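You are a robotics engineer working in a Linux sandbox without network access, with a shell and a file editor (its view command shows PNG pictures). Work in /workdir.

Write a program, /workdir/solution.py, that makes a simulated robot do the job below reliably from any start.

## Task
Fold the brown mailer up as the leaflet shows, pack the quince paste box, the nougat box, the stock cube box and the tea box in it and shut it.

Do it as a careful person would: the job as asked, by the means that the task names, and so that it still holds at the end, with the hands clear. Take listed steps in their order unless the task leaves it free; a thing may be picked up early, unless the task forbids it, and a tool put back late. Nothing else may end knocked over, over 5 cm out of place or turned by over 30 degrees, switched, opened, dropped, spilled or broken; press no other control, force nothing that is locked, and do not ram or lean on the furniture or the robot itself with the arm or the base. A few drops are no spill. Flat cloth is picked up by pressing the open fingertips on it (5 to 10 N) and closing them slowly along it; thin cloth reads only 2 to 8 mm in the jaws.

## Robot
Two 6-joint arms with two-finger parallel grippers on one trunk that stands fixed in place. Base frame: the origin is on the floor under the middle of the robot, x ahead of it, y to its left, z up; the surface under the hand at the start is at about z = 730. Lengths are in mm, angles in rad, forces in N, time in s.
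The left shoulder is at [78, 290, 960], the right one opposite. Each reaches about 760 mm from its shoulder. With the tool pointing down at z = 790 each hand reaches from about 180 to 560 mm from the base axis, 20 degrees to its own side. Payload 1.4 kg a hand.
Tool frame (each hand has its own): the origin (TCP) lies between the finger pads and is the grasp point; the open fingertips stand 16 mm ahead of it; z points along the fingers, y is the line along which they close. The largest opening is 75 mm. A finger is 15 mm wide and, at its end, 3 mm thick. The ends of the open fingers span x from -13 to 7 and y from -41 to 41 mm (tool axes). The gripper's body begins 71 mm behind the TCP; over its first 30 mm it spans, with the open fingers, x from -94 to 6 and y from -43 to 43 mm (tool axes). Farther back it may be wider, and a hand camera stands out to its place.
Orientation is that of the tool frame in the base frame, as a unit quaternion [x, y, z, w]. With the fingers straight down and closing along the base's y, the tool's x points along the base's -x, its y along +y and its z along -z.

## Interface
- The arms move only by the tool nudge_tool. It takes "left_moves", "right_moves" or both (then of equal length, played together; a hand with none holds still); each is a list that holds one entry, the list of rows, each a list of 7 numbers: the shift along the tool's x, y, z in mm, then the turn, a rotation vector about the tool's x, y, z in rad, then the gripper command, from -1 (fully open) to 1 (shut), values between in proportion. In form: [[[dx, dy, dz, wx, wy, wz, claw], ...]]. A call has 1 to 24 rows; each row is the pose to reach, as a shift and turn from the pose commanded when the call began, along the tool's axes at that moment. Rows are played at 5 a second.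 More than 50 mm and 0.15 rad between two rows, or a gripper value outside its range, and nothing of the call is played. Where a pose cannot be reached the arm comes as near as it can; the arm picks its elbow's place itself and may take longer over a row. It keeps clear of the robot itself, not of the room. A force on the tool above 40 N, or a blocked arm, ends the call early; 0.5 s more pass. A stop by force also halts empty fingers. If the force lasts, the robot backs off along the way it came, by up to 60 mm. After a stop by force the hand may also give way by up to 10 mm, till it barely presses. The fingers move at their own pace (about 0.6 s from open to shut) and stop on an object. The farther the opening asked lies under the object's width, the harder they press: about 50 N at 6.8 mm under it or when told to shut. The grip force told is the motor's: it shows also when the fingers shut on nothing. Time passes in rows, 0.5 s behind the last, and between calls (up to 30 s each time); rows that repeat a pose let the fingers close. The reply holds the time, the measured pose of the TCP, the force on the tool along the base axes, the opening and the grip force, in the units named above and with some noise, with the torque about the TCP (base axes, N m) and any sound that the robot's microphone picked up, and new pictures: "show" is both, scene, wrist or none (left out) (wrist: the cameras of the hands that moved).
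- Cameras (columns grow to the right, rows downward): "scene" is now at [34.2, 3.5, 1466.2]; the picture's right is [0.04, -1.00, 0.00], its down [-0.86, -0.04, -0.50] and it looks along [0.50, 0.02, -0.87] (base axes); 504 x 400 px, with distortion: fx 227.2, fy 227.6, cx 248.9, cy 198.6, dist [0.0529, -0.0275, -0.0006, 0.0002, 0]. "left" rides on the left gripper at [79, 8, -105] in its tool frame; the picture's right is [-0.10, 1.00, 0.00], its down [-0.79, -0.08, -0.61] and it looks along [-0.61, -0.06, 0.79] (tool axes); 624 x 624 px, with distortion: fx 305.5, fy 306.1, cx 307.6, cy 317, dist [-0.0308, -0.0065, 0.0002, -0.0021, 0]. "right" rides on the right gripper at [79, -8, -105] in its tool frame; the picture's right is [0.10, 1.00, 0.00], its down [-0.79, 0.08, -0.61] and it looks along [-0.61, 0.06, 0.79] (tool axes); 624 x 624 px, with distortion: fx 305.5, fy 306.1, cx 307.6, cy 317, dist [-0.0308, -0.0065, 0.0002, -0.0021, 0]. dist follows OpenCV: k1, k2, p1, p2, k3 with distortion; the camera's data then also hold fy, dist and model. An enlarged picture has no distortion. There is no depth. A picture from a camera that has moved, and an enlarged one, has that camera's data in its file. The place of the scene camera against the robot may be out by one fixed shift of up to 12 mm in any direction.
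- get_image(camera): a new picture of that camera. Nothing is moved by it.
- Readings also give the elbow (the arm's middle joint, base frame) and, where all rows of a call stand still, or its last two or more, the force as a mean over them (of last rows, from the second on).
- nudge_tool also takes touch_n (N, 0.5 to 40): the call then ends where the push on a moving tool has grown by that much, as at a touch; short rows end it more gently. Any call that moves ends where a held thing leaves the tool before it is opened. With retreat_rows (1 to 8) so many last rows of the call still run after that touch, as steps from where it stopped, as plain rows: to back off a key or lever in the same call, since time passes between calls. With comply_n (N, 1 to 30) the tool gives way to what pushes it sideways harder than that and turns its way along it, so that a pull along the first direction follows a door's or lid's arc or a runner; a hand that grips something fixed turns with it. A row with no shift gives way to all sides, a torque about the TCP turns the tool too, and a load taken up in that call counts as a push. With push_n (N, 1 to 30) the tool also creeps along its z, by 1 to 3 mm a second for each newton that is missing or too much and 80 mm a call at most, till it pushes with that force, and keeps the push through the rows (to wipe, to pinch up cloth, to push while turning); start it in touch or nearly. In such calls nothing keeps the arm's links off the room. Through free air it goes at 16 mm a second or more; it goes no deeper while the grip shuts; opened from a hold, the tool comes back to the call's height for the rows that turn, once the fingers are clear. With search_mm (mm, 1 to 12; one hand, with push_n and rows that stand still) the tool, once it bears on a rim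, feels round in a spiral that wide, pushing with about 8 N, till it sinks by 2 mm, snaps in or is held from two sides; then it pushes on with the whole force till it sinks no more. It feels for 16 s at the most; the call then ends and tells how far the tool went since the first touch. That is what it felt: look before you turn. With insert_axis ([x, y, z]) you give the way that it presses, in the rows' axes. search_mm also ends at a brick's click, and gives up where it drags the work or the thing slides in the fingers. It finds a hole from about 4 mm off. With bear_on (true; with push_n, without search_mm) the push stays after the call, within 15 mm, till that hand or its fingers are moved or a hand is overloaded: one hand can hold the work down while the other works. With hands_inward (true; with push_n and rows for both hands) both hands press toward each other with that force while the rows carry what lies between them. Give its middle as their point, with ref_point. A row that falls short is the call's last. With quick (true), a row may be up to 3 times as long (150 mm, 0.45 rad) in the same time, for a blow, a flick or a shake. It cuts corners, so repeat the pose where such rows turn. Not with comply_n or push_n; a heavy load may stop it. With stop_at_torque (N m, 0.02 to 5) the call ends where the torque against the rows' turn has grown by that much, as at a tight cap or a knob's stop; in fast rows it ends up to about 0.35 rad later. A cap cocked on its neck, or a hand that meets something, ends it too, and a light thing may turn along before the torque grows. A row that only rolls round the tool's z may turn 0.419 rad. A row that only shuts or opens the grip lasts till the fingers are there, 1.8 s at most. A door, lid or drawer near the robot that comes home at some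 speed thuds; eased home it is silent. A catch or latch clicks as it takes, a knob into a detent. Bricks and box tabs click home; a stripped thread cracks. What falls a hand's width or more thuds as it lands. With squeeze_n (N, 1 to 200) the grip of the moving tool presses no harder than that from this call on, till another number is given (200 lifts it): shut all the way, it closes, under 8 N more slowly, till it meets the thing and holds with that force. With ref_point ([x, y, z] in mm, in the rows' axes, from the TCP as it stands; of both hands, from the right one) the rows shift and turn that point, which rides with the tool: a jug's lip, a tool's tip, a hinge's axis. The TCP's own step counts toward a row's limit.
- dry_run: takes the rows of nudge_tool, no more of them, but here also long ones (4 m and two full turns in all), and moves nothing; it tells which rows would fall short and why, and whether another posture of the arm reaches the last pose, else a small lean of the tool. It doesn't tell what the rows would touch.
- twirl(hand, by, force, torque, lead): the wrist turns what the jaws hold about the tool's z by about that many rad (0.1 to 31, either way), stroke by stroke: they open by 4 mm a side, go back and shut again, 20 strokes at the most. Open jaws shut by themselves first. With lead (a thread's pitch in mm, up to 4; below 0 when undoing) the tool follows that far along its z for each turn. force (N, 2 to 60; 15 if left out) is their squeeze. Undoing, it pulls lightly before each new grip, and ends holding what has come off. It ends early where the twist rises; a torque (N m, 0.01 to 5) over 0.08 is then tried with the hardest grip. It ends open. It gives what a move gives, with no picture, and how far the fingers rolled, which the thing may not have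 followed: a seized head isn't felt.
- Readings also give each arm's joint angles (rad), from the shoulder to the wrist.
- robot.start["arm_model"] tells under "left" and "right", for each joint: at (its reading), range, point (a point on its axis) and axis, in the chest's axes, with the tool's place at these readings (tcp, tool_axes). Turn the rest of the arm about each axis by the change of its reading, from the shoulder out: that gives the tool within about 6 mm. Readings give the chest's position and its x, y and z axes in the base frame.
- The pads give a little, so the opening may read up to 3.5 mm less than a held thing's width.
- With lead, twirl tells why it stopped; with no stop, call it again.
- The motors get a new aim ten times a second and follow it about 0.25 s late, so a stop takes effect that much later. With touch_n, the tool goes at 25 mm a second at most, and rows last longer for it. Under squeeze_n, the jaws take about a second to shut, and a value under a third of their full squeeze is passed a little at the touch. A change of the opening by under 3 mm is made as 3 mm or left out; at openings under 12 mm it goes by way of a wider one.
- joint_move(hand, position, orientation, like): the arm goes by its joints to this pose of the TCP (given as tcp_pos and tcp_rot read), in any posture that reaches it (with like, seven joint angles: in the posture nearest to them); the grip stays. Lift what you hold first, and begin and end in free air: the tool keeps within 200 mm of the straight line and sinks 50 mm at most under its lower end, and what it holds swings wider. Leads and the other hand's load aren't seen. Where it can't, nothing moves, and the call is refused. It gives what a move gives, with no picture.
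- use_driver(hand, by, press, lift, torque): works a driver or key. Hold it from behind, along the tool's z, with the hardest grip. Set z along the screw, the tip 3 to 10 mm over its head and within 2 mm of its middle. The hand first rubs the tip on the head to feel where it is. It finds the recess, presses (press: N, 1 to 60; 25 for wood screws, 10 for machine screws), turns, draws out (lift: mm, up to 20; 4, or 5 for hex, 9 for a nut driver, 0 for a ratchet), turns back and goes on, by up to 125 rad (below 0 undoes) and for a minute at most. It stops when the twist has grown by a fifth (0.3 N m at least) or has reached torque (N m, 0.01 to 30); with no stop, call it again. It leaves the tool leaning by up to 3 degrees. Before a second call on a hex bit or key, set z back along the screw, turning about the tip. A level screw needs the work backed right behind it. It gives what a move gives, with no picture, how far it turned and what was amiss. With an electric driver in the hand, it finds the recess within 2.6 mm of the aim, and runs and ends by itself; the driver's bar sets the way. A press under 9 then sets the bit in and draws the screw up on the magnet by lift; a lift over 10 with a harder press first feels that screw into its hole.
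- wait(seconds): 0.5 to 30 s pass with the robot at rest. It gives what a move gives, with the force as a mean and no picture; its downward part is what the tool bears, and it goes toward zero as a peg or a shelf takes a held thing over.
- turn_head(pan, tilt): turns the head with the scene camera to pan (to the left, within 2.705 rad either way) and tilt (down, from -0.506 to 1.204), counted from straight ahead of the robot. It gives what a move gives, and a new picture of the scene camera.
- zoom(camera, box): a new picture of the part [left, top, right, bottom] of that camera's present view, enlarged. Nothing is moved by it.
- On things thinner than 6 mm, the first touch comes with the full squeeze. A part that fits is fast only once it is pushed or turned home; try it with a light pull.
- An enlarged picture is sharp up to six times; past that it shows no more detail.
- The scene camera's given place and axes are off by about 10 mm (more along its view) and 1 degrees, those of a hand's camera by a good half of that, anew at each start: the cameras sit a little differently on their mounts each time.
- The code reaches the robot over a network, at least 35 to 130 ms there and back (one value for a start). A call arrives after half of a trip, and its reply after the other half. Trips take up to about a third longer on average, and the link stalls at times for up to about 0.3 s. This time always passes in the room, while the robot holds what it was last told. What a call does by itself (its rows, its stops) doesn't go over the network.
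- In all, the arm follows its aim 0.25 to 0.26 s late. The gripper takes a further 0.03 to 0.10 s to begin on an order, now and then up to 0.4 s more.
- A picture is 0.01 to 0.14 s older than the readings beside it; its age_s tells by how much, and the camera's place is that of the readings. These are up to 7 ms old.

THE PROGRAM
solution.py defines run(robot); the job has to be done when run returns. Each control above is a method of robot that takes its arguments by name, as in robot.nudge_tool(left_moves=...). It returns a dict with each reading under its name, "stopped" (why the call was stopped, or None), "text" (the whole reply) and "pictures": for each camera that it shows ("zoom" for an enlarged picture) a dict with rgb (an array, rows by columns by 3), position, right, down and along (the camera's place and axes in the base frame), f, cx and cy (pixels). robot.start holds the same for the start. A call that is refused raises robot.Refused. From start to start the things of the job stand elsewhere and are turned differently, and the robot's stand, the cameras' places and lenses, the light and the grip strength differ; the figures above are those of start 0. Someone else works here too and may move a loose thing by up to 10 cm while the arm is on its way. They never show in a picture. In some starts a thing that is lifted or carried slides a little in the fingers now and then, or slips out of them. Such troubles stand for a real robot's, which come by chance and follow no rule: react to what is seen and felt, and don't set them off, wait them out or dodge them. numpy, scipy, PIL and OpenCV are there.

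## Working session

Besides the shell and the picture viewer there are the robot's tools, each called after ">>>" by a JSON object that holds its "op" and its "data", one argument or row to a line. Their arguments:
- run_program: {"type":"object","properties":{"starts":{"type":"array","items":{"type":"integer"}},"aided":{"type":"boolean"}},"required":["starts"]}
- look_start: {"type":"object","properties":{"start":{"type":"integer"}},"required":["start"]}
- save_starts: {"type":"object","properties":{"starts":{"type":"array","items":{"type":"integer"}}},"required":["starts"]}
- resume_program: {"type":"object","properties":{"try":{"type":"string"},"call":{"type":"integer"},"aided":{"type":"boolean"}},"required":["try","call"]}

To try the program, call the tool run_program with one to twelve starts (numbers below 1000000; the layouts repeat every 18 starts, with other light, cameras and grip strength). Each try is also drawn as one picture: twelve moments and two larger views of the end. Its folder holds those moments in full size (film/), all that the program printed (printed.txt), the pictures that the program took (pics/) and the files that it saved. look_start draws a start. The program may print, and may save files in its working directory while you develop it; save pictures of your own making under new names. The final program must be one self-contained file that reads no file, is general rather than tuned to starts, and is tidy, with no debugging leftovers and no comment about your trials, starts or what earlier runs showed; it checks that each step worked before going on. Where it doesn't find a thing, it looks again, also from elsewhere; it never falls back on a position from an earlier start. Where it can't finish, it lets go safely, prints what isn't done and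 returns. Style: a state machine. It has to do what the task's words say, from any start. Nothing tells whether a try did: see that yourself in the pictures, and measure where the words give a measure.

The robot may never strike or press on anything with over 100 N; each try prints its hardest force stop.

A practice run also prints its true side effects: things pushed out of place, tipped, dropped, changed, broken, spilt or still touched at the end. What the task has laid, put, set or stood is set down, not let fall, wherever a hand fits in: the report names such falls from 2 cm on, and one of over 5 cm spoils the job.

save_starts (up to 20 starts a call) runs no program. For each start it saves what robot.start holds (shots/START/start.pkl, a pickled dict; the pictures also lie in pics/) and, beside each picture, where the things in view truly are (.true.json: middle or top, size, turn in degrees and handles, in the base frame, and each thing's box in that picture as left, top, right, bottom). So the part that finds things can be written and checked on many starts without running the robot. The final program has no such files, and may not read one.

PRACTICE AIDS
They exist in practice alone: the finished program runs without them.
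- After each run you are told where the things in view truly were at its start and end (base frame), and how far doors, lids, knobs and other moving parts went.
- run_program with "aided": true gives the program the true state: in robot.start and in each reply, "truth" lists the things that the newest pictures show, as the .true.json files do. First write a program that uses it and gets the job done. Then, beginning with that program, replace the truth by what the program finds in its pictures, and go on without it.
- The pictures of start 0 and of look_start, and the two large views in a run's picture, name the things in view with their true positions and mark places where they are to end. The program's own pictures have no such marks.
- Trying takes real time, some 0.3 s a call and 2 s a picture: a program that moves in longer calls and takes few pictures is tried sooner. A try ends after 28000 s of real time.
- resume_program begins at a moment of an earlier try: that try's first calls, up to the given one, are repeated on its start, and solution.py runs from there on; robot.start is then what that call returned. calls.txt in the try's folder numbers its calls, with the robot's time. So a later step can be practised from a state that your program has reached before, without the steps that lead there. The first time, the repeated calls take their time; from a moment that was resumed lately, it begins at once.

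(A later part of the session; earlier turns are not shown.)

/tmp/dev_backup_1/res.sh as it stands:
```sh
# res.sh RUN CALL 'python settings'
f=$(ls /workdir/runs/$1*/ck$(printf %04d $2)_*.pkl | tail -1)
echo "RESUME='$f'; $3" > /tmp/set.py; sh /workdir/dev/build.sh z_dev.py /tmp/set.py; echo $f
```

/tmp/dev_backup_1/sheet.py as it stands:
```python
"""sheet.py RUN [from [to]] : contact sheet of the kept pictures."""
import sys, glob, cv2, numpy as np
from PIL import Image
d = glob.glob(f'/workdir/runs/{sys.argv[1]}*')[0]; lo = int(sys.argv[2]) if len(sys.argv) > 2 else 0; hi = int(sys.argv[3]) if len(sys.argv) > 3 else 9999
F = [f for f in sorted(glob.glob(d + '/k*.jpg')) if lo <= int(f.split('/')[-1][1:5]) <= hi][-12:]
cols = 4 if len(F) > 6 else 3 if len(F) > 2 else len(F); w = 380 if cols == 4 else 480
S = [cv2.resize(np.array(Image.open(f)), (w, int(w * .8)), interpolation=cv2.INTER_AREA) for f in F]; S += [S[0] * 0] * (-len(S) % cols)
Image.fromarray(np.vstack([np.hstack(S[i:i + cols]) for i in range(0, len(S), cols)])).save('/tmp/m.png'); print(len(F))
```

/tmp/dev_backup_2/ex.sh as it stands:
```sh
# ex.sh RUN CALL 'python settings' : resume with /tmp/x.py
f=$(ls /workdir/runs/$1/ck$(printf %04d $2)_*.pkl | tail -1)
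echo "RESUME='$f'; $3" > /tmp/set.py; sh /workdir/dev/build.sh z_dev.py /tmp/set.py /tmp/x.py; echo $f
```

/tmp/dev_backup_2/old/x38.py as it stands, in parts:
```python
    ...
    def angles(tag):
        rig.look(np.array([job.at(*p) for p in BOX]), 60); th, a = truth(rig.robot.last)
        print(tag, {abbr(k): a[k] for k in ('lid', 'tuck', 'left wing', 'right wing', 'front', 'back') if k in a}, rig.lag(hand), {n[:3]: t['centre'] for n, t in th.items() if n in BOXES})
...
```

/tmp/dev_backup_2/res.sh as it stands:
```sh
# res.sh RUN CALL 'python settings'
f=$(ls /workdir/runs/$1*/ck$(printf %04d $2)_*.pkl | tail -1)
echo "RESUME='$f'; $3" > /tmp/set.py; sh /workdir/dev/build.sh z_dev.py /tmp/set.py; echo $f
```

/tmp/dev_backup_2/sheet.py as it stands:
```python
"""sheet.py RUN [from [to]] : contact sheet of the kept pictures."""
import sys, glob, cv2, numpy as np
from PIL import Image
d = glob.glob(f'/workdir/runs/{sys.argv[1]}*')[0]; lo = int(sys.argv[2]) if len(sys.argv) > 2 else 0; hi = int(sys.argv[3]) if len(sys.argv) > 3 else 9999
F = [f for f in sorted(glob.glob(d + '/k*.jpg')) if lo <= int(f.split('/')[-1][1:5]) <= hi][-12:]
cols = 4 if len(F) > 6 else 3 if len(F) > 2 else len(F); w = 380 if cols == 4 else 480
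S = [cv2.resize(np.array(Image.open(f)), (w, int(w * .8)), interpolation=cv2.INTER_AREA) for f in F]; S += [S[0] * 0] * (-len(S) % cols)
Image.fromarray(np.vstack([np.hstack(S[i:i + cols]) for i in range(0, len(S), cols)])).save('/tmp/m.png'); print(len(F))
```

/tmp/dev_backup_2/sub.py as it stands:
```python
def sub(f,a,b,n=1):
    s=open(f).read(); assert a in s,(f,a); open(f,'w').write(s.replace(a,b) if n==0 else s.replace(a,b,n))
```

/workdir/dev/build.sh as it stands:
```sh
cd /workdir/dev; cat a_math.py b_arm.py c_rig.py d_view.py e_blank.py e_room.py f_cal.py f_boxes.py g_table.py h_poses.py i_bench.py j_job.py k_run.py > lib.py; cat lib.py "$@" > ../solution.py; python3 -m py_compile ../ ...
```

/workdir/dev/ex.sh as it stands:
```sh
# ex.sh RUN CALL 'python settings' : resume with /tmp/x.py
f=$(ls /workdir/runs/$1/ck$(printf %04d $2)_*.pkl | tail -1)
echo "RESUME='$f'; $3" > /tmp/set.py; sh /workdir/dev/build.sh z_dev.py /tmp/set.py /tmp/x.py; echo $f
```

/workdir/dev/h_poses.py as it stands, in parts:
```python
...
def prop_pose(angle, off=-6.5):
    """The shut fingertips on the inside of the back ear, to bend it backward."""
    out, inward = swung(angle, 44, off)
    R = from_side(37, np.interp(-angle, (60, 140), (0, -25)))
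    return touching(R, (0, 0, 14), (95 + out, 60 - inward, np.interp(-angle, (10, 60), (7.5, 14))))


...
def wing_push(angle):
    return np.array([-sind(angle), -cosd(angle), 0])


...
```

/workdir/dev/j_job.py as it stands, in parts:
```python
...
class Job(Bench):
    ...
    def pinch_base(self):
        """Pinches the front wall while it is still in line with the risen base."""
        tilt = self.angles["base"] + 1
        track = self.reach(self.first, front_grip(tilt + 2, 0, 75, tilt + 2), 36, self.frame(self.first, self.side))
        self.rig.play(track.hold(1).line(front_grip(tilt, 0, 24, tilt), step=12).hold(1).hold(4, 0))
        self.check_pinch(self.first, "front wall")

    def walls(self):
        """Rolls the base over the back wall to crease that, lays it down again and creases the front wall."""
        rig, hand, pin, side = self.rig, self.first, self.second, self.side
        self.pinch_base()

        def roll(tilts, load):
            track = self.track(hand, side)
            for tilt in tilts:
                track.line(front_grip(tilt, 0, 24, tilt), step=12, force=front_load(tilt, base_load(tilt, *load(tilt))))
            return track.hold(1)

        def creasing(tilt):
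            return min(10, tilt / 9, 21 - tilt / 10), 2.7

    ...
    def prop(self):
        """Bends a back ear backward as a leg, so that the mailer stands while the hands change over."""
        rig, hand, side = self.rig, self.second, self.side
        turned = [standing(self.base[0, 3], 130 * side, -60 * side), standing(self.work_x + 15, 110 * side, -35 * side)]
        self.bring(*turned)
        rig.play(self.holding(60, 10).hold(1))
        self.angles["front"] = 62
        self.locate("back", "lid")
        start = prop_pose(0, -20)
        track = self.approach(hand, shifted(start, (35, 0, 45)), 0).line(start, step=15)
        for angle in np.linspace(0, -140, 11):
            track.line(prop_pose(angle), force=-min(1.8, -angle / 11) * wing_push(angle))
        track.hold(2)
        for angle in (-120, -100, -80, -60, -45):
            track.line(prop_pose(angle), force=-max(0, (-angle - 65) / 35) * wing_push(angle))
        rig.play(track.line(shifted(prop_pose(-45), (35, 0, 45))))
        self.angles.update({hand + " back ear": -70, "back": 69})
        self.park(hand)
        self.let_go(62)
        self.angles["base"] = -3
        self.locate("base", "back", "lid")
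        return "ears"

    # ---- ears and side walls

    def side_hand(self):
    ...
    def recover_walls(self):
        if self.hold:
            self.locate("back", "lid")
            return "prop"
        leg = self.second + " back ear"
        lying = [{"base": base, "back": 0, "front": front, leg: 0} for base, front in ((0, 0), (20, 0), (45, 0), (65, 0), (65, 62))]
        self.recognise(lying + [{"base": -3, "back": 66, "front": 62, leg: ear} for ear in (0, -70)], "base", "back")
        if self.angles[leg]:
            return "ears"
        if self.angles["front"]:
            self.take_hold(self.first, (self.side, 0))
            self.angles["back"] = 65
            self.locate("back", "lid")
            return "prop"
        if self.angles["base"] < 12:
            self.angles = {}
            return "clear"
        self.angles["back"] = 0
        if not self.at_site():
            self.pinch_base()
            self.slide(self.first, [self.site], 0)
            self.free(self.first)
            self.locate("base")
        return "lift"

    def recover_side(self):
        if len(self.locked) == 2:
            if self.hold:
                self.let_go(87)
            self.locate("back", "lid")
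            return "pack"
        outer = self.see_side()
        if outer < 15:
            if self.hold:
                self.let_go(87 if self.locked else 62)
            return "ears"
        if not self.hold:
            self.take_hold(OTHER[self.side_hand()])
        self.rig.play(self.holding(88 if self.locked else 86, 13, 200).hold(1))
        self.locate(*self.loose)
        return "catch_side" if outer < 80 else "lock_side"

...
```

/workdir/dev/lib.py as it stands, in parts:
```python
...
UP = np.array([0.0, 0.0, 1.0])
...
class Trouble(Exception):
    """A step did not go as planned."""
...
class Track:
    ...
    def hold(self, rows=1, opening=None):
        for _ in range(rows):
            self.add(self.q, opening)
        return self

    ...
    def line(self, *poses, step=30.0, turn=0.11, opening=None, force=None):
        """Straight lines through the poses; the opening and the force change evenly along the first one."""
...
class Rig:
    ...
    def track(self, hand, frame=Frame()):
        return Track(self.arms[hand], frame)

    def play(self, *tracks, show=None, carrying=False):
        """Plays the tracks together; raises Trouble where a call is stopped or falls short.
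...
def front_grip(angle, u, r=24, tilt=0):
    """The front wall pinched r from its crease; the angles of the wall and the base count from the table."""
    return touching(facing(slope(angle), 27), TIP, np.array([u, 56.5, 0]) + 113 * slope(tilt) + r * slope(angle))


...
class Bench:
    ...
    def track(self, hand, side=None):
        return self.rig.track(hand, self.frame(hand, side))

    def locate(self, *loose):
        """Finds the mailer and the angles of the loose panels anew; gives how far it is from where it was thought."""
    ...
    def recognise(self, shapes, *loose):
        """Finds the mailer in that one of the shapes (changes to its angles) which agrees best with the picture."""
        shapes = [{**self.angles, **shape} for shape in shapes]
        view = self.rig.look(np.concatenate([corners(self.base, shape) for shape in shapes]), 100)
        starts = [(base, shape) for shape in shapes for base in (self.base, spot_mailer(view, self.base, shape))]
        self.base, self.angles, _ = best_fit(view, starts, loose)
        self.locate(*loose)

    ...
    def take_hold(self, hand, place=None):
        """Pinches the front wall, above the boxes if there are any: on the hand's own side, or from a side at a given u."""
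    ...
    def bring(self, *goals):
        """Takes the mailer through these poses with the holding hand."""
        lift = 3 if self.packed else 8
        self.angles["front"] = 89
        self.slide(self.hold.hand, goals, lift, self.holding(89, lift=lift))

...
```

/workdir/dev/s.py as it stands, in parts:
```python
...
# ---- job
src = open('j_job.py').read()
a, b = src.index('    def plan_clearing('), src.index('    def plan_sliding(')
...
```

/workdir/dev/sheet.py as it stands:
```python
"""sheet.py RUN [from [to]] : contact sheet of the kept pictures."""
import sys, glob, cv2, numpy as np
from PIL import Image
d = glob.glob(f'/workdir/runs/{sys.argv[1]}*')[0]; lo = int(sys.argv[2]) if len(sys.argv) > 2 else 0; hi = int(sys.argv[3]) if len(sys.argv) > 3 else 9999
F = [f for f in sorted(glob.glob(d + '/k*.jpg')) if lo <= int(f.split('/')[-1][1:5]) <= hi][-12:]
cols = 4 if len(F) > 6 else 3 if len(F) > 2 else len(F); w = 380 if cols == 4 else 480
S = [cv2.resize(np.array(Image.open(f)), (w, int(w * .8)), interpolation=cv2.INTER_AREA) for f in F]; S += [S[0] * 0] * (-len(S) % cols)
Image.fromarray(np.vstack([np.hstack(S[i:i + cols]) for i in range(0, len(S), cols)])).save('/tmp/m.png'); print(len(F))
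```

View /tmp/m.png

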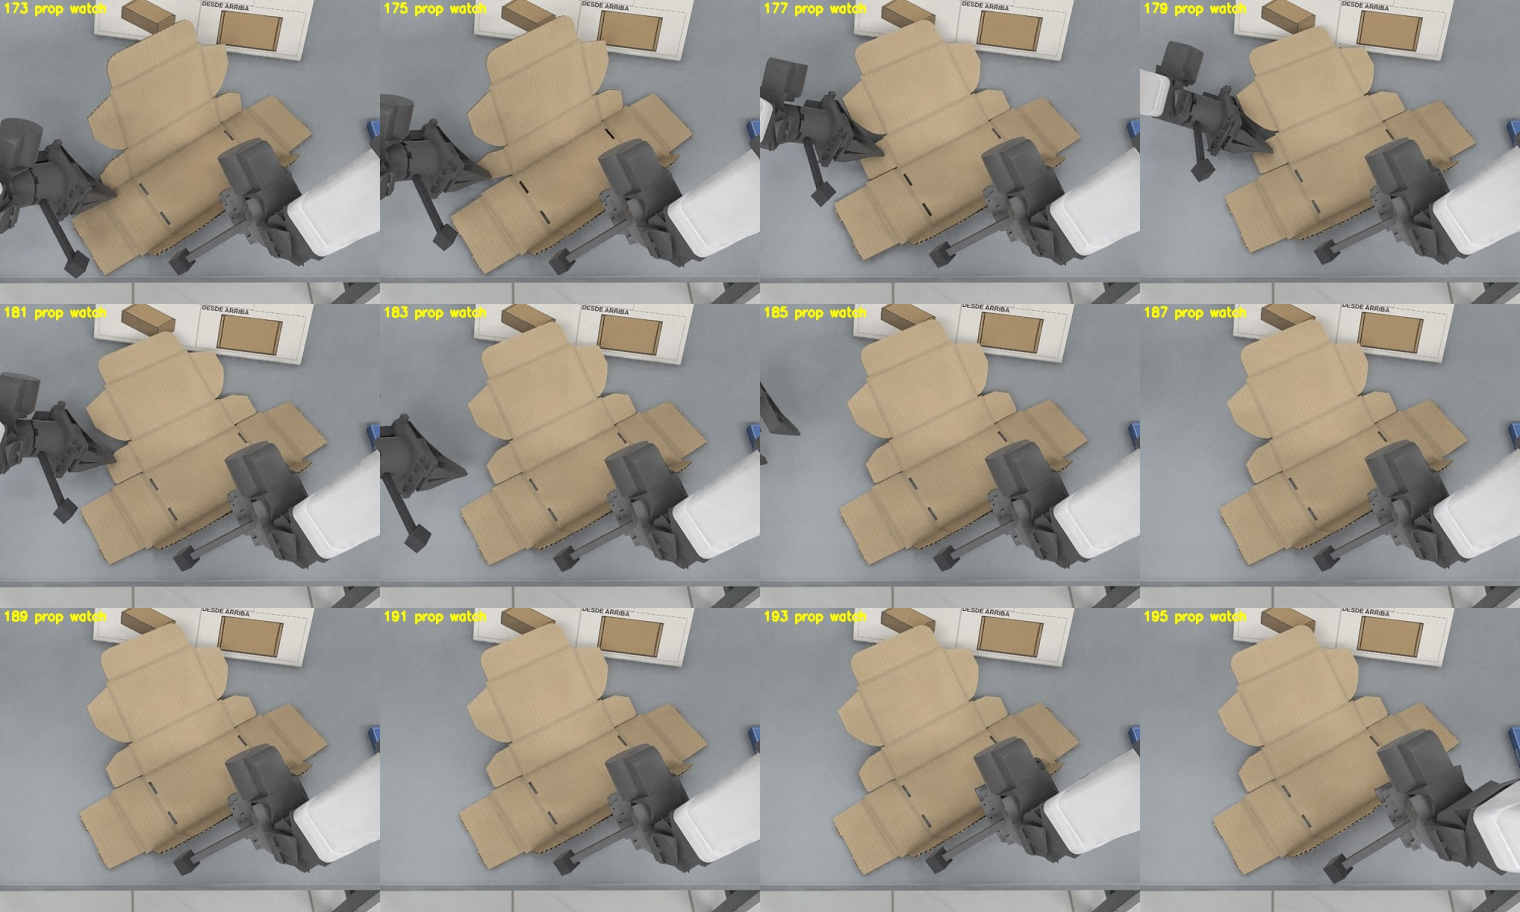

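```bash
cd /workdir/dev; sh res.sh 108_start42 122 "STOP='ears'; WATCH=('prop',); FINE={'prop':2}"; sed -n 1,45p e_blank.py; cat b_arm.py | sed -n 1,151p
```

```text
/workdir/runs/108_start42/ck0122_prop.pkl

# ---------------------------------------------------------------- the mailer

HALF = 1.4                                          # half the thickness of the card


def mirror(points, u=1, v=1):
    return [(a * u, b * v) for a, b in points]


def make_panels():
    """name: (parent, point on the crease, crease axis, outline), with u to the right and v toward the lid.

    The crease between base and back wall stays on the table, and the angles of both are counted from the table."""
    ear = [(95, 59.5), (143.5, 59.5), (147.2, 63.2), (147.2, 95.2), (122.3, 109.3), (95, 110.8)]
    wing = [(87.5, 116.5), (95.5, 117.8), (103.3, 121.5), (109.8, 126.8), (119.5, 137.4), (127.5, 149),
            (135.2, 163.6), (135.2, 200.5), (87.5, 216.8)]
    tuck = [(82.5, 223.3), (82.5, 253), (81.2, 260.5), (75.2, 269), (68.4, 273), (60, 274.6)]
    front = [(95, -56.5), (95, -112.9), (10.8, -112.9), (8.8, -106.8), (4, -102.5)]
    outer = [(98.2, 56.5), (104, 57.9), (155.4, 57.9)]
    top = [(155.4, 53.6), (162.2, 53.6)]
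    inner = [(162.2, 53.6), (217, 50.6), (217, 40.3), (219.9, 38), (219.9, 20.5), (217, 18.3)]
    panels = {
        "base": (None, (0, 56.5), (-1, 0), [(-98.2, -56.5), (98.2, -56.5), (98.2, 56.5), (-98.2, 56.5)]),
        "front": ("base", (0, -56.5), (-1, 0), front + mirror(front, -1)[::-1]),
        "back": (None, (0, 56.5), (1, 0), [(-95, 56.5), (95, 56.5), (95, 113.8), (-95, 113.8)]),
        "lid": ("back", (0, 113.8), (1, 0), [(-87.5, 113.8), (87.5, 113.8), (87.5, 223.3), (-87.5, 223.3)]),
        "tuck": ("lid", (0, 223.3), (1, 0), tuck + mirror(tuck, -1)[::-1])}
    for hand, side in SIDE.items():
        s = -side
        panels[hand + " front ear"] = ("front", (95 * s, 0), (0, -s), mirror(ear, s, -1))
        panels[hand + " back ear"] = ("back", (95 * s, 0), (0, -s), mirror(ear, s))
        panels[hand + " wing"] = ("lid", (87.1 * s, 0), (0, -s), mirror(wing, s))
        parent = "base"
        for name, half in ((" outer", outer), (" top", top), (" inner", inner)):
            panels[hand + name] = (parent, (half[0][0] * s, 0), (0, -s), mirror(half, s) + mirror(half, s, -1)[::-1])
            parent = hand + name
    return panels


PANELS = make_panels()


def panel_poses(base, angles):
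    """For each panel, the transform from the flat blank to the room; angles in degrees."""

# ---------------------------------------------------------------- one arm

JOINTS = [0, 1, 3, 4, 5, 6]
REST = np.array([0, 0, np.pi / 2, 0, np.pi / 2, 0])
BENT = 0.7                                          # with a straighter elbow the force reads false
WRIST = (-44, 0, -166)                              # in the tool's axes
LINK_MASS = np.array([0.15, 1.47, 0.98, 0.46, 0.35, 0.75])
LINK_CENTRE = np.array([[10, 0, 21], [20, 0, 173], [150, 0, 359], [325, 0, 411], [350, 0, 365], [430, 0, 361.0]])
FLEX = np.radians([0, 0.08, 0, 0.52, 0.9, 0])       # give of each joint under gravity, per N m
STIFFNESS = np.array([80, 80, 80, 10, 10, 10.0])    # of the motors, in N m per rad
FRICTION = np.radians([0.18, 0.55, 0.42, 0.32, 0.42, 0.3])   # how far each joint trails its aim
TRIM = np.array([0.02, 0.02, 0.02, 0.06, 0.06, 0.04])        # the most that is added to it for a shortfall


def read_pose(reply, hand):
    return pose(Rotation.from_quat(reply[hand + "_tcp_rot"]).as_matrix(), reply[hand + "_tcp_pos"])


def camera_pose(picture):
    return pose(np.c_[unit(picture["right"]), unit(picture["down"]), unit(picture["along"])], picture["position"])


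class Arm:
    """Kinematics of an arm as its motors read it, and as it truly is once calibrated."""

    def __init__(self, hand, start):
        self.hand, self.side = hand, SIDE[hand]
        model = start["arm_model"][hand]
        chest = pose(np.array(start["chest axes"]).T.round(), np.round(start["chest position"]))
        at = np.array(model["at"])[JOINTS]
        self.low, self.high = np.array(model["range"])[JOINTS].T
        self.points = carry(chest, np.array(model["point"])[JOINTS])
        self.axes = np.array([unit(a) for a in np.array(model["axis"])[JOINTS]])
        self.tip = chest @ pose(axes(model["tool_axes"][2], x=np.array(model["tool_axes"][0])), model["tcp"])
        links = self.links(2 * REST - at)
        self.points = np.array([carry(L, p) for L, p in zip(links, self.points)])
        self.axes = np.array([(L[:3, :3] @ a).round() for L, a in zip(links, self.axes)])
        self.tip = links[-1] @ self.tip
        self.tip[:3, :3] = self.tip[:3, :3].round()
        self.root = pose(None, self.points[0])
        self.mount = inv(self.nominal(at)) @ camera_pose(start["pictures"][hand])
        self.set_errors(np.zeros(22))
        self.q = at                                 # the joints as wanted
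        self.aim = read_pose(start, hand)           # the pose last commanded
        self.lead = np.zeros(6)                     # the way each joint last went, -1 to 1
        self.force = np.zeros(6)                    # the force and moment that the fingertips are to exert
        self.trim = np.zeros(6)                     # what is added to the joints' aims for a lasting shortfall
        self.sent = at                              # the joints last aimed at, friction aside
        self.opening = float(np.clip(start[hand + "_gripper_width"], 0, 75))
        self.cargo = np.zeros((0, 4))               # balls for a carried box, in the tool's axes

    def set_errors(self, x):
        self.errors = np.array(x)
        self.base = self.root @ twist(x[0:6]) @ inv(self.root)
        self.offset = np.r_[0, x[6:10], 0]
        self.flange = twist(x[10:16])
        self.lens = self.mount @ twist(x[16:22])

    def links(self, q):
        T, out = np.eye(4), []
        for point, axis, angle in zip(self.points, self.axes, q - REST):
            T = T @ hinge(point, axis, angle)
            out.append(T)
        return out

    def nominal(self, q):
        return self.links(q)[-1] @ self.tip

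    def sag(self, q):
        L = np.array(self.links(q))
        R, t = L[:, :3, :3], L[:, :3, 3]
        centre = np.einsum("nij,nj->ni", R, LINK_CENTRE + self.points[0]) + t
        point, axis = np.einsum("nij,nj->ni", R, self.points) + t, np.einsum("nij,nj->ni", R, self.axes)
        weight = LINK_MASS * 9.81e-3
        lever = np.cumsum((centre * weight[:, None])[::-1], 0)[::-1] - point * np.cumsum(weight[::-1])[::-1, None]
        return FLEX * (axis[:, 1] * lever[:, 0] - axis[:, 0] * lever[:, 1])

    def tool(self, q=None):
        q = self.q if q is None else q
        return self.base @ self.nominal(q + self.offset + self.sag(q)) @ self.flange

    def jacobian(self, L, at):
        axis = np.einsum("nij,nj->ni", L[:, :3, :3], self.axes)
        point = np.einsum("nij,nj->ni", L[:, :3, :3], self.points) + L[:, :3, 3]
        return np.cross(axis, at - point).T, axis.T

    def strain(self, q, force):
        """How far the joints have to be aimed past q for the fingertips to exert this force (N) and moment (N mm)."""
        if not force.any():
            return np.zeros(6)
        L = np.array(self.links(q))
        return np.vstack(self.jacobian(L, carry(L[-1] @ self.tip, (0, 0, 16)))).T @ force / 1000 / STIFFNESS

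    def descend(self, goal, q, steps=40):
        """Joints that bring the nominal chain to the goal, and the miss in mm."""
        scale = np.array([1, 1, 1, 200, 200, 200.0])
        for _ in range(steps):
            L = np.array(self.links(q))
            T = L[-1] @ self.tip
            miss = np.r_[goal[:3, 3] - T[:3, 3], log(goal[:3, :3] @ T[:3, :3].T)] * scale
            if np.abs(miss).max() < 0.02:
                break
            J = np.vstack(self.jacobian(L, T[:3, 3])) * scale[:, None]
            step = np.linalg.solve(J.T @ J + 20 * np.eye(6), J.T @ miss)
            q = np.clip(q + step * min(1, 0.4 / np.abs(step).max()), self.low + 0.03, self.high - 0.03)
        return q, np.linalg.norm(miss)

    def solve(self, T, q=None):
        """Joint readings at which the tool truly has the pose T, and the miss in mm."""
        goal = inv(self.base) @ T @ inv(self.flange)
        if q is None:
            wrist = carry(goal, WRIST) - self.points[0]
            turn = -self.side * math.atan2(wrist[1], wrist[0])
            q = np.array([turn, 0.6, 1.5, 0.6, 1.57, 0])
            q[5] = min(np.linspace(-1.8, 1.8, 5), key=lambda r: gap(self.nominal(np.r_[q[:5], r]), goal)[1])
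        else:
            q = q + self.offset
        bent, miss = self.descend(goal, q)
        q = bent - self.offset - self.sag(bent - self.offset)
        return q, miss + 200 * np.abs(q - np.clip(q, self.low + 0.02, self.high - 0.02)).sum()

    def balls(self, q, opening):
        """Balls (x, y, z, radius) that stand for the hand, its camera, the wrist and the forearm."""
        L = [self.base @ T for T in self.links(q + self.offset)]
        tool, w = L[5] @ self.tip @ self.flange, opening / 2
        finger = [(0, 1, 12, 5), (-6, 3, 0, 10), (-14, 6, -18, 14), (-10, 12, -45, 17), (-45, 12, -45, 17), (-78, 13, -56, 16)]
        hand = [(x, s * (y + w), z, r) for x, y, z, r in finger for s in (1, -1)]
        hand += [(x, y, -76, 20) for x in (-10, -44, -78) for y in (-29, 0, 29)]
        hand += [(-44, 0, z, 33) for z in (-105, -135, -170)] + [(x, 0, -105, 8) for x in (5, 25, 45, 62)]
        hand = np.r_[hand, [(79, 8 * self.side, -105, 18)], self.cargo]
        elbow, wrist, knuckle = carry(L[2], self.points[2]), carry(L[2], self.points[3]), self.points[4]
        rest = [(*carry(L[3], knuckle + UP * h), 38) for h in (0, 28)] + [(*wrist, 48)]
        rest += [(*carry(L[3], knuckle + (-40, 0, -10)), 38)] + [(*(wrist + (elbow - wrist) * t), 48) for t in (0.25, 0.5, 0.75)]
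        return np.r_[np.c_[carry(tool, hand[:, :3]), hand[:, 3]], rest]

    def drift(self):
        """How far the wrist lies from where it is read, in a working posture."""
        q = self.solve(pose(DOWN, (380, 100 * self.side, 800)))[0]
        return carry(self.tool(q), WRIST) - carry(self.nominal(q), WRIST)

    def read_joints(self, reply):
        """The joints in a reply, refined by the more finely given poses of the tool and its camera."""
        q = np.array(reply[self.hand + "_joint angles"])[JOINTS]
        T = self.nominal(q)
        T[:3, 3] = reply[self.hand + "_tcp_pos"]
        picture = reply.get("pictures", {}).get(self.hand)
        if picture:
            T[:3, :3] = camera_pose(picture)[:3, :3] @ self.mount[:3, :3].T
        return self.descend(T, q, 3)[0]
```

>>> {"op": "resume_program", "data": {
  "try": "108_start42",
  "call": 122,
  "aided": true
}}

```text
start 42: the program ran to its end; ended at 286 s after 113 calls; force stops 0; side effects: none; picture: runs/122_start42/film.png
truly, at the start (base frame, mm): brown mailer middle [396.0, -54.0, 731.0], turned -60.0 degrees; quince paste box middle [379.0, 304.0, 739.0], turned 24.0 degrees; brown mailer inside top [399.0, -52.0, 733.0], turned -60.0 degrees; nougat box middle [272.0, -411.0, 739.0], turned -127.0 degrees; stock cube box middle [447.0, 176.0, 739.0], turned 44.0 degrees; tea box middle [555.0, -279.0, 739.0], turned -140.0 degrees; brown mailer right front ear middle [383.0, -200.0, 731.0], turned to -0.0 degrees (shut 90.0, open 0.0); brown mailer front wall middle [322.0, -96.0, 731.0], turned to 0.0 degrees (shut 90.0, open 0.0); brown mailer right outer wall middle [459.0, -164.0, 731.0], turned to -0.0 degrees (shut 90.0, open 0.0); brown mailer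 right wall top middle [475.0, -192.0, 731.0], turned to 0.0 degrees (shut 90.0, open 0.0); brown mailer right inner wall middle [490.0, -219.0, 731.0], turned to 0.0 degrees (shut 90.0, open 0.0); brown mailer right back ear middle [528.0, -117.0, 731.0], turned to 0.0 degrees (shut 90.0, open 0.0); brown mailer back wall middle [470.0, -12.0, 731.0], turned to -0.0 degrees (shut 90.0, open 0.0); brown mailer left front ear middle [264.0, 8.0, 731.0], turned to -0.0 degrees (shut 90.0, open 0.0); brown mailer left outer wall middle [333.0, 56.0, 731.0], turned to -0.0 degrees (shut 90.0, open 0.0); brown mailer left wall top middle [317.0, 84.0, 731.0], turned to 0.0 degrees (shut 90.0, open 0.0)
truly, at the end (base frame, mm): brown mailer middle [443.0, -110.0, 737.0], turned -57.0 degrees; quince paste box middle [359.0, 435.0, 739.0], turned -1.0 degrees; brown mailer inside top [446.0, -108.0, 738.0], turned -57.0 degrees; nougat box middle [506.0, -444.0, 739.0], turned 178.0 degrees; stock cube box middle [479.0, 435.0, 739.0], turned -1.0 degrees; tea box middle [370.0, -440.0, 739.0], turned 179.0 degrees; brown mailer right front ear middle [449.0, -250.0, 754.0], turned to -0.0 degrees (shut 90.0, open 0.0); brown mailer front wall middle [383.0, -150.0, 757.0], turned to 61.7 degrees (shut 90.0, open 0.0); brown mailer right inner wall middle [547.0, -270.0, 736.0], turned to 0.3 degrees (shut 90.0, open 0.0); brown mailer right wall top middle [530.0, -243.0, 735.0], turned to 0.3 degrees (shut 90.0, open 0.0); brown mailer right outer wall middle [512.0, -217.0, 735.0], turned to 0.7 degrees (shut 90.0, open 0.0)
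truly, parts that move: brown mailer right front ear turns from 90 (shut) to 0 (open) degrees: -0 at the start, -0 to -0 on the way, -0 at the end; brown mailer front wall turns from 90 (shut) to 0 (open) degrees: 0 at the start, -1.5 to 120.7 on the way, 61.7 at the end; brown mailer right outer wall turns from 90 (shut) to 0 (open) degrees: -0 at the start, -2 to 0.9 on the way, 0.7 at the end; brown mailer right wall top turns from 90 (shut) to 0 (open) degrees: 0 at the start, 0 to 0.3 on the way, 0.3 at the end; brown mailer right inner wall turns from 90 (shut) to 0 (open) degrees: 0 at the start, 0 to 0.3 on the way, 0.3 at the end; brown mailer right back ear turns from 90 (shut) to 0 (open) degrees: 0 at the start, -1.1 to 0.7 on the way, 0.1 at the end; brown mailer back wall turns from 90 (shut) to 0 (open) degrees: -0 at the start, -0.2 to 138.2 on the way, 68.3 at the end; brown mailer left front ear turns from 90 (shut) to 0 (open) degrees: -0 at the start, -0 to 0.1 on the way, 0.1 at the end
```

```bash
cd /workdir/dev; cut -c1-200 ../runs/122_start42/log.txt | awk '/approach/{f=1} f' | sed -n 15,48p; python3 sheet.py 122 170 196
```

```text
[168]   approach l:2 w=0.0/40 lag=[-1  0 -1] F=[0 0 3] r:0 w=2.2/54 lag=[ 0 -3 -1] F=[-1  0 10]
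[169]   watch [438.0, -111.0, 732.0] -56.0 0 back=64 front=59
[170]   prop l:2 w=0.0/40 lag=[0 2 0] F=[-2 -1  2] r:0 w=2.2/54 lag=[ 0 -3 -1] F=[ 0  0 10]
[171]   watch [438.0, -111.0, 732.0] -56.0 0 back=64 front=59
[172]   prop l:2 w=0.0/40 lag=[ 0  2 -1] F=[-1  1  2] r:0 w=2.2/54 lag=[ 0 -3 -1] F=[-1 -1  9]
[173]   watch [438.0, -111.0, 731.0] -56.0 0 back=64 front=59 Lbe=-2
[174]   prop l:2 w=0.0/40 lag=[-1 -5 -1] F=[-2 -3  1] r:0 w=2.2/54 lag=[ 0 -3 -1] F=[-1  0  9]
[175]   watch [438.0, -111.0, 733.0] -56.0 1 back=63 front=60 Lbe=-17
[176]   prop l:2 w=0.0/41 lag=[ 0 -3  2] F=[-2 -3  3] r:0 w=2.2/54 lag=[ 0 -3 -1] F=[0 0 9]
[177]   watch [438.0, -111.0, 736.0] -56.0 4 back=63 front=63 Lbe=-42
[178]   prop l:2 w=0.0/40 lag=[3 3 5] F=[-3 -1  1] r:0 w=2.2/54 lag=[ 0 -3 -1] F=[-1  1  9]
[179]   watch [438.0, -111.0, 737.0] -56.0 6 back=65 front=64 Lbe=-76
[180]   prop l:2 w=0.0/40 lag=[3 1 4] F=[-3 -1  2] r:0 w=2.2/54 lag=[ 0 -3 -1] F=[-1  0  8]
[181]   watch [438.0, -111.0, 737.0] -56.0 5 back=66 front=64 Lbe=-100
[182]   prop l:2 w=0.0/40 lag=[ 1 -1  2] F=[-4 -2  3] r:0 w=2.2/54 lag=[ 0 -3 -1] F=[-1 -1  9]
[183]   watch [438.0, -111.0, 736.0] -56.0 4 back=67 front=63 Lbe=-125
[184]   prop l:2 w=0.0/40 lag=[ 1 -1  1] F=[-2  1  0] r:0 w=2.2/54 lag=[ 0 -3 -1] F=[-1  1 10]
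[185]   watch [438.0, -111.0, 735.0] -56.0 3 back=67 front=62 Lbe=-140
[186]   prop l:2 w=0.0/40 lag=[ 1 -4 -1] F=[ 4  2 -3] r:0 w=2.2/54 lag=[ 0 -3 -1] F=[ 1 -1 11]
[187]   watch [438.0, -111.0, 736.0] -56.0 4 back=67 front=63 Lbe=-123
[188]   prop l:2 w=0.0/40 lag=[ 1 -1 -1] F=[ 2  2 -2] r:0 w=2.2/54 lag=[ 0 -3 -1] F=[ 0  0 11]
[189]   watch [438.0, -111.0, 736.0] -56.0 5 back=68 front=64 Lbe=-101
[190]   prop l:2 w=0.0/40 lag=[-2  0 -2] F=[ 2  1 -3] r:0 w=2.2/54 lag=[ 0 -3 -1] F=[ 1 -1 10]
[191]   watch [438.0, -111.0, 736.0] -56.0 5 back=68 front=64 Lbe=-100
[192]   prop l:2 w=0.0/40 lag=[ 0  0 -1] F=[ 1  1 -2] r:0 w=2.2/54 lag=[ 0 -3 -1] F=[-1 -2 11]
[193]   watch [438.0, -111.0, 736.0] -56.0 5 back=68 front=64 Lbe=-99
[194]   park l:2 w=75.0/0 lag=[-1  1 -1] F=[-1 -2 -1] r:0 w=2.2/54 lag=[ 0 -3 -1] F=[ 1 -1 10]
[195]   watch [438.0, -111.0, 736.0] -56.0 5 back=68 front=64 Lbe=-99
[196]   park l:2 w=75.0/0 lag=[ 0  1 -1] F=[ 1  0 -1] r:0 w=2.2/54 lag=[ 0 -3 -1] F=[ 0  0 10]
[197]   watch [438.0, -111.0, 736.0] -56.0 5 back=68 front=64 Lbe=-98
[198]   park l:2 w=75.0/0 lag=[ 0  0 -1] F=[ 0  1 -1] r:0 w=2.2/54 lag=[ 0 -3 -1] F=[-1  0 12]
[199]   watch [438.0, -111.0, 736.0] -56.0 5 back=68 front=64 Lbe=-98
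[200]   park l:2 w=75.0/0 lag=[-1  0 -2] F=[ 2  1 -2] r:0 w=2.2/54 lag=[ 0 -3 -1] F=[-1 -1 11]
[201]   watch [438.0, -111.0, 736.0] -56.0 5 back=68 front=64 Lbe=-98
12
```

```bash
cd /workdir/dev; cp -r /workdir/dev /tmp/dev_backup_3; cat > /tmp/e.py <<'E'
from sub import sub
sub('h_poses.py', '''    """The shut fingertips on the inside of the back ear, to bend it backward."""''', '''    """The shut fingertips on the inside of the back ear, to bend it backward: low down, or the wall would give instead."""''')
sub('h_poses.py', "np.interp(-angle, (10, 60), (7.5, 14))", "np.interp(-angle, (0, 14, 50, 100), (7, 5, 5, 12))")
sub('j_job.py', '''            track.line(prop_pose(angle), force=-min(1.8, -angle / 11) * wing_push(angle))
''', '''            down = np.interp(-angle, (0, 25, 60, 110), (0, 2, 2, 0))
            track.line(prop_pose(angle), force=-min(1.8, -angle / 11) * wing_push(angle) - down * UP)
''')
E
PYTHONPATH=. python3 /tmp/e.py; sh res.sh 120 146 "STOP='ears'; WATCH=('prop',); FINE={'prop':3}"
```

```text
/workdir/runs/120_start50/ck0146_prop.pkl
```

>>> {"op": "resume_program", "data": {
  "try": "120_start50",
  "call": 146,
  "aided": true
}}

```text
start 50: the program ran to its end; ended at 338 s after 79 calls; force stops 0; side effects: none; picture: runs/123_start50/film.png
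truly, at the start (base frame, mm): brown mailer middle [448.0, 68.0, 731.0], turned -90.0 degrees; quince paste box middle [609.0, 252.0, 739.0], turned -175.0 degrees; brown mailer inside top [452.0, 68.0, 733.0], turned -90.0 degrees; nougat box middle [464.0, -359.0, 739.0], turned -113.0 degrees; stock cube box middle [495.0, 337.0, 739.0], turned 114.0 degrees; tea box middle [554.0, -218.0, 739.0], turned 103.0 degrees; brown mailer right inner wall middle [448.0, -122.0, 731.0], turned to 0.0 degrees (shut 90.0, open 0.0); brown mailer right front ear middle [364.0, -52.0, 731.0], turned to -0.0 degrees (shut 90.0, open 0.0); brown mailer right wall top middle [448.0, -91.0, 731.0], turned to 0.0 degrees (shut 90.0, open 0.0); brown mailer right outer wall middle [448.0, -59.0, 731.0], turned to -0.0 degrees (shut 90.0, open 0.0); brown mailer right back ear middle [532.0, -52.0, 731.0], turned to 0.0 degrees (shut 90.0, open 0.0); brown mailer front wall middle [363.0, 68.0, 731.0], turned to 0.0 degrees (shut 90.0, open 0.0); brown mailer back wall middle [533.0, 68.0, 731.0], turned to -0.0 degrees (shut 90.0, open 0.0); brown mailer right lid wing middle [617.0, -40.0, 731.0], turned to 0.0 degrees (shut 90.0, open 0.0); brown mailer left inner wall middle [449.0, 258.0, 731.0], turned to 0.0 degrees (shut 90.0, open 0.0); brown mailer left front ear middle [365.0, 188.0, 731.0], turned to -0.0 degrees (shut 90.0, open 0.0)
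truly, at the end (base frame, mm): brown mailer middle [451.0, -110.0, 736.0], turned -57.0 degrees; quince paste box middle [359.0, 434.0, 739.0], turned 179.0 degrees; brown mailer inside top [454.0, -107.0, 738.0], turned -57.0 degrees; nougat box middle [486.0, -439.0, 739.0], turned 179.0 degrees; stock cube box middle [481.0, 432.0, 739.0], turned -1.0 degrees; tea box middle [348.0, -438.0, 739.0], turned -1.0 degrees; brown mailer right front ear middle [457.0, -249.0, 754.0], turned to -0.0 degrees (shut 90.0, open 0.0); brown mailer front wall middle [391.0, -148.0, 757.0], turned to 61.5 degrees (shut 90.0, open 0.0); brown mailer right inner wall middle [554.0, -269.0, 735.0], turned to -0.2 degrees (shut 90.0, open 0.0); brown mailer right wall top middle [537.0, -243.0, 735.0], turned to -0.2 degrees (shut 90.0, open 0.0); brown mailer right outer wall middle [520.0, -216.0, 735.0], turned to 0.7 degrees (shut 90.0, open 0.0); brown mailer right lid wing middle [586.0, -152.0, 846.0], turned to 0.1 degrees (shut 90.0, open 0.0)
truly, parts that move: brown mailer right inner wall turns from 90 (shut) to 0 (open) degrees: 0 at the start, -0.2 to 0 on the way, -0.2 at the end; brown mailer right front ear turns from 90 (shut) to 0 (open) degrees: -0 at the start, -0 to -0 on the way, -0 at the end; brown mailer right wall top turns from 90 (shut) to 0 (open) degrees: 0 at the start, -0.2 to 0 on the way, -0.2 at the end; brown mailer right outer wall turns from 90 (shut) to 0 (open) degrees: -0 at the start, -0 to 0.9 on the way, 0.7 at the end; brown mailer right back ear turns from 90 (shut) to 0 (open) degrees: 0 at the start, 0 to 0.1 on the way, 0.1 at the end; brown mailer front wall turns from 90 (shut) to 0 (open) degrees: 0 at the start, 0 to 91.3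 on the way, 61.5 at the end; brown mailer back wall turns from 90 (shut) to 0 (open) degrees: -0 at the start, -0 to 69.2 on the way, 69.2 at the end; brown mailer right lid wing turns from 90 (shut) to 0 (open) degrees: 0 at the start, 0 to 0.1 on the way, 0.1 at the end
```

```bash
cd /workdir/dev; cut -c1-200 ../runs/123*/log.txt | awk '/approach/{f=1} f' | grep -v approach | sed -n 6,26p; tail -4 ../runs/123*/log.txt
```

```text
[179]   watch [445.0, -109.0, 732.0] -56.0 0 back=64 front=60
[180]   prop l:3 w=0.0/40 lag=[0 0 1] F=[-2  0  3] r:0 w=2.2/58 lag=[-2 -2 -1] F=[-1 -1  9]
[181]   watch [445.0, -109.0, 732.0] -56.0 0 back=64 front=60
[182]   prop l:3 w=0.0/40 lag=[-2 -2 -2] F=[-1 -2  4] r:0 w=2.2/57 lag=[-2 -2 -1] F=[-2  1  8]
[183]   watch [445.0, -109.0, 733.0] -56.0 1 back=60 front=61 Lbe=-17
[184]   prop l:3 w=0.0/40 lag=[-6 -8 -7] F=[-4 -3  2] r:0 w=2.2/56 lag=[-2 -2 -1] F=[-2  2  7]
[185]   watch [445.0, -110.0, 735.0] -56.0 4 back=67 front=64 Lbe=-50
[186]   prop l:3 w=0.0/40 lag=[1 0 2] F=[-2 -3  2] r:0 w=2.2/57 lag=[-2 -2 -1] F=[-1  0  8]
[187]   watch [445.0, -110.0, 736.0] -56.0 5 back=68 front=64 Lbe=-97
[188]   prop l:3 w=0.0/40 lag=[ 1 -1  1] F=[-4 -2  2] r:0 w=2.2/57 lag=[-2 -2 -1] F=[-1  1  8]
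[189]   watch [445.0, -110.0, 735.0] -56.0 3 back=69 front=63 Lbe=-140
[190]   prop l:3 w=0.0/40 lag=[ 1 -3 -3] F=[ 3  2 -2] r:0 w=2.2/57 lag=[-2 -2 -1] F=[ 0  0 10]
[191]   watch [445.0, -110.0, 735.0] -56.0 4 back=69 front=63 Lbe=-123
[192]   prop l:3 w=0.0/40 lag=[-1  1 -4] F=[ 1  1 -2] r:0 w=2.2/58 lag=[-2 -2 -1] F=[ 0 -1 10]
[193]   watch [445.0, -110.0, 736.0] -56.0 4 back=69 front=64 Lbe=-103
[194]   prop l:3 w=0.0/40 lag=[-2  0 -3] F=[ 1  0 -5] r:0 w=2.2/57 lag=[-2 -2 -1] F=[ 0  0 11]
[195]   watch [445.0, -110.0, 736.0] -56.0 4 back=69 front=64 Lbe=-102
[196]   park l:3 w=74.9/0 lag=[-2  0 -1] F=[-1 -2  0] r:0 w=2.2/58 lag=[-2 -2 -1] F=[ 0 -1 10]
[197]   watch [445.0, -110.0, 736.0] -56.0 4 back=69 front=64 Lbe=-101
[198]   park l:3 w=74.9/0 lag=[-2  0 -2] F=[ 1  1 -1] r:0 w=2.2/57 lag=[-2 -2 -1] F=[ 0 -1 10]
[199]   watch [445.0, -110.0, 736.0] -56.0 4 back=69 front=64 Lbe=-100
[224]   locate [ 447.9 -107.4] turn 33.4 d=7.4 share=0.87 base=-4 back=73 lid=0 | true [451.0, -110.0, 736.0] -57.0 4 front=62
== ears call 224 t=338 cpu=3
[225] END [451.0, -110.0, 736.0] -57.0 4 front=62
time 337.5
```

```bash
cd /workdir/dev; cat > /tmp/e.py <<'E'
from sub import sub
sub('j_job.py', "(0, 2, 2, 0))", "(0, 1.5, 1.5, 0))")
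sub('j_job.py', '''        """Bends a back ear backward as a leg, so that the mailer stands while the hands change over."""''',
 '''        """Bends a back ear backward as a leg, which keeps the back wall up till the first side wall holds it."""''')
sub('j_job.py', '''        self.angles["base"] = -3
        self.locate("base", "back", "lid")
        return "ears"
''', '''        self.angles["base"] = -3
        self.locate("base", "back", "lid")
        if self.angles["back"] < 67:
            raise Trouble("the back wall is not propped up")
        return "ears"
''')
sub('j_job.py', '''        rig, hand, pin, side = self.rig, self.first, self.second, self.side
        self.pinch_base()
''', '''        rig, hand, pin, side = self.rig, self.first, self.second, self.side
        if not self.hold:
            self.pinch_base()
''')
sub('j_job.py', '''        if self.hold:
            self.locate("back", "lid")
            return "prop"
        leg = self.second + " back ear"
        lying = [{"base": base, "back": 0, "front": front, leg: 0} for base, front in ((0, 0), (20, 0), (45, 0), (65, 0), (65, 62))]
        self.recognise(lying + [{"base": -3, "back": 66, "front": 62, leg: ear} for ear in (0, -70)], "base", "back")
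        if self.angles[leg]:
            return "ears"
        if self.angles["front"]:
            self.take_hold(self.first, (self.side, 0))
            self.angles["back"] = 65
            self.locate("back", "lid")
            return "prop"
        if self.angles["base"] < 12:
''', '''        leg = self.second + " back ear"
        if not self.hold:
            shapes = ((0, 0, 0), (20, 0, 0), (45, 0, 0), (65, 0, 0), (65, 0, 62), (0, 35, 62), (-2, 67, 62))
            self.recognise([dict(zip(("base", "back", "front", leg), (*shape, 0))) for shape in shapes], "base", "back")
            if self.angles["back"] > 67:
                self.angles[leg] = -70
                return "ears"
            if self.angles["front"]:
                self.angles["back"] += self.angles["base"]
                self.take_hold(self.first, (self.side, 0))
        if self.hold:
            self.locate("back", "lid")
            return "prop" if self.angles["back"] > 52 else self.tip_back()
        if self.angles["base"] < 12:
''')
sub('j_job.py', '''    def recover_side(self):
''', '''    def tip_back(self):
        """Lays a back wall that has sunk down on the table again, and brings the front wall in line with the base."""
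        self.bring(self.site)
        tilt, track = max(self.angles["back"], 20), self.track(self.first, self.side)
        for share in np.linspace(0.2, 1, 5):
            track.line(front_grip(89 + share * (tilt - 89), 0, 24, share * tilt), step=12)
        self.rig.play(track.hold(1))
        self.angles = {"base": tilt}
        self.locate("base")
        return "lift"

    def recover_side(self):
''')
E
PYTHONPATH=. python3 /tmp/e.py; cat > /tmp/x.py <<'E'
_work = work
def work(job, state):
    job.failed = 'prop'; _work(job, 'recover')
E
sh ex.sh 121_start50 204 "STOP='ears'"
```

```text
/workdir/runs/121_start50/ck0204_ears.pkl
```

>>> {"op": "resume_program", "data": {
  "try": "121_start50",
  "call": 204,
  "aided": true
}}

```text
start 50: the program ran to its end; ended at 392 s after 67 calls; force stops 0; side effects: none; picture: runs/124_start50/film.png
truly, at the start (base frame, mm): brown mailer middle [448.0, 68.0, 731.0], turned -90.0 degrees; quince paste box middle [609.0, 252.0, 739.0], turned -175.0 degrees; brown mailer inside top [452.0, 68.0, 733.0], turned -90.0 degrees; nougat box middle [464.0, -359.0, 739.0], turned -113.0 degrees; stock cube box middle [495.0, 337.0, 739.0], turned 114.0 degrees; tea box middle [554.0, -218.0, 739.0], turned 103.0 degrees; brown mailer right inner wall middle [448.0, -122.0, 731.0], turned to 0.0 degrees (shut 90.0, open 0.0); brown mailer right front ear middle [364.0, -52.0, 731.0], turned to -0.0 degrees (shut 90.0, open 0.0); brown mailer right wall top middle [448.0, -91.0, 731.0], turned to 0.0 degrees (shut 90.0, open 0.0); brown mailer right outer wall middle [448.0, -59.0, 731.0], turned to -0.0 degrees (shut 90.0, open 0.0); brown mailer right back ear middle [532.0, -52.0, 731.0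], turned to 0.0 degrees (shut 90.0, open 0.0); brown mailer front wall middle [363.0, 68.0, 731.0], turned to 0.0 degrees (shut 90.0, open 0.0); brown mailer back wall middle [533.0, 68.0, 731.0], turned to -0.0 degrees (shut 90.0, open 0.0); brown mailer right lid wing middle [617.0, -40.0, 731.0], turned to 0.0 degrees (shut 90.0, open 0.0); brown mailer left inner wall middle [449.0, 258.0, 731.0], turned to 0.0 degrees (shut 90.0, open 0.0); brown mailer left front ear middle [365.0, 188.0, 731.0], turned to -0.0 degrees (shut 90.0, open 0.0)
truly, at the end (base frame, mm): brown mailer middle [412.0, -156.0, 732.0], turned 14.0 degrees; quince paste box middle [359.0, 434.0, 739.0], turned 179.0 degrees; brown mailer inside top [411.0, -152.0, 733.0], turned 14.0 degrees; nougat box middle [486.0, -439.0, 739.0], turned 179.0 degrees; stock cube box middle [481.0, 432.0, 739.0], turned -1.0 degrees; tea box middle [348.0, -438.0, 739.0], turned -1.0 degrees; brown mailer left front ear middle [313.0, -257.0, 752.0], turned to -0.0 degrees (shut 90.0, open 0.0); brown mailer front wall middle [430.0, -229.0, 753.0], turned to 47.9 degrees (shut 90.0, open 0.0); brown mailer left inner wall middle [227.0, -201.0, 731.0], turned to -0.0 degrees (shut 90.0, open 0.0); brown mailer left wall top middle [258.0, -193.0, 731.0], turned to -0.1 degrees (shut 90.0, open 0.0); brown mailer left outer wall middle [289.0, -186.0, 732.0], turned to -0.2 degrees (shut 90.0, open 0.0); brown mailer left back ear middle [277.0, -106.0, 745.0], turned to -6.5 degrees (shut 90.0, open 0.0); brown mailer right front ear middle [546.0, -200.0, 752.0], turned to -0.0 degrees (shut 90.0, open 0.0); brown mailer tuck flap middle [362.0, 53.0, 839.0], turned to 0.2 degrees (shut 90.0,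 open 0.0)
truly, parts that move: brown mailer right inner wall turns from 90 (shut) to 0 (open) degrees: 0 at the start, -0.1 to 0 on the way, -0.1 at the end; brown mailer right front ear turns from 90 (shut) to 0 (open) degrees: -0 at the start, -0 to -0 on the way, -0 at the end; brown mailer right wall top turns from 90 (shut) to 0 (open) degrees: 0 at the start, -0.2 to 0 on the way, -0.2 at the end; brown mailer right outer wall turns from 90 (shut) to 0 (open) degrees: -0 at the start, -0 to 0.9 on the way, 0.3 at the end; brown mailer right back ear turns from 90 (shut) to 0 (open) degrees: 0 at the start, 0 to 0.1 on the way, 0.1 at the end; brown mailer front wall turns from 90 (shut) to 0 (open) degrees: 0 at the start, 0 to 91.3 on the way, 47.9 at the end; brown mailer back wall turns from 90 (shut) to 0 (open) degrees: -0 at the start, -0 to 63.2 on the way, 35.3 at the end; brown mailer right lid wing turns from 90 (shut) to 0 (open) degrees: 0 at the start, 0 to 0.1 on the way, 0.1 at the end
!! 221 recover the mailer is not seen as it should be recover:2085,recover_walls:2110,tip_back:2130,locate:1209
recover: the mailer is not seen as it should be
!! 234 recover the mailer is not seen as it should be recover:2085,recover_walls:2110,tip_back:2130,locate:1209
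recover: the mailer is not seen as it should be
!! 247 recover the mailer is not seen as it should be recover:2085,recover_walls:2110,tip_back:2130,locate:1209
recover: the mailer is not seen as it should be
!! 255 recover the mailer is not seen as it should be recover:2085,recover_walls:2109,locate:1209
recover: the mailer is not seen as it should be
!! 263 recover the mailer is not seen as it should be recover:2085,recover_walls:2109,locate:1209
recover: the mailer is not seen as it should be
Not done: the step 'prop' and those after it.
```

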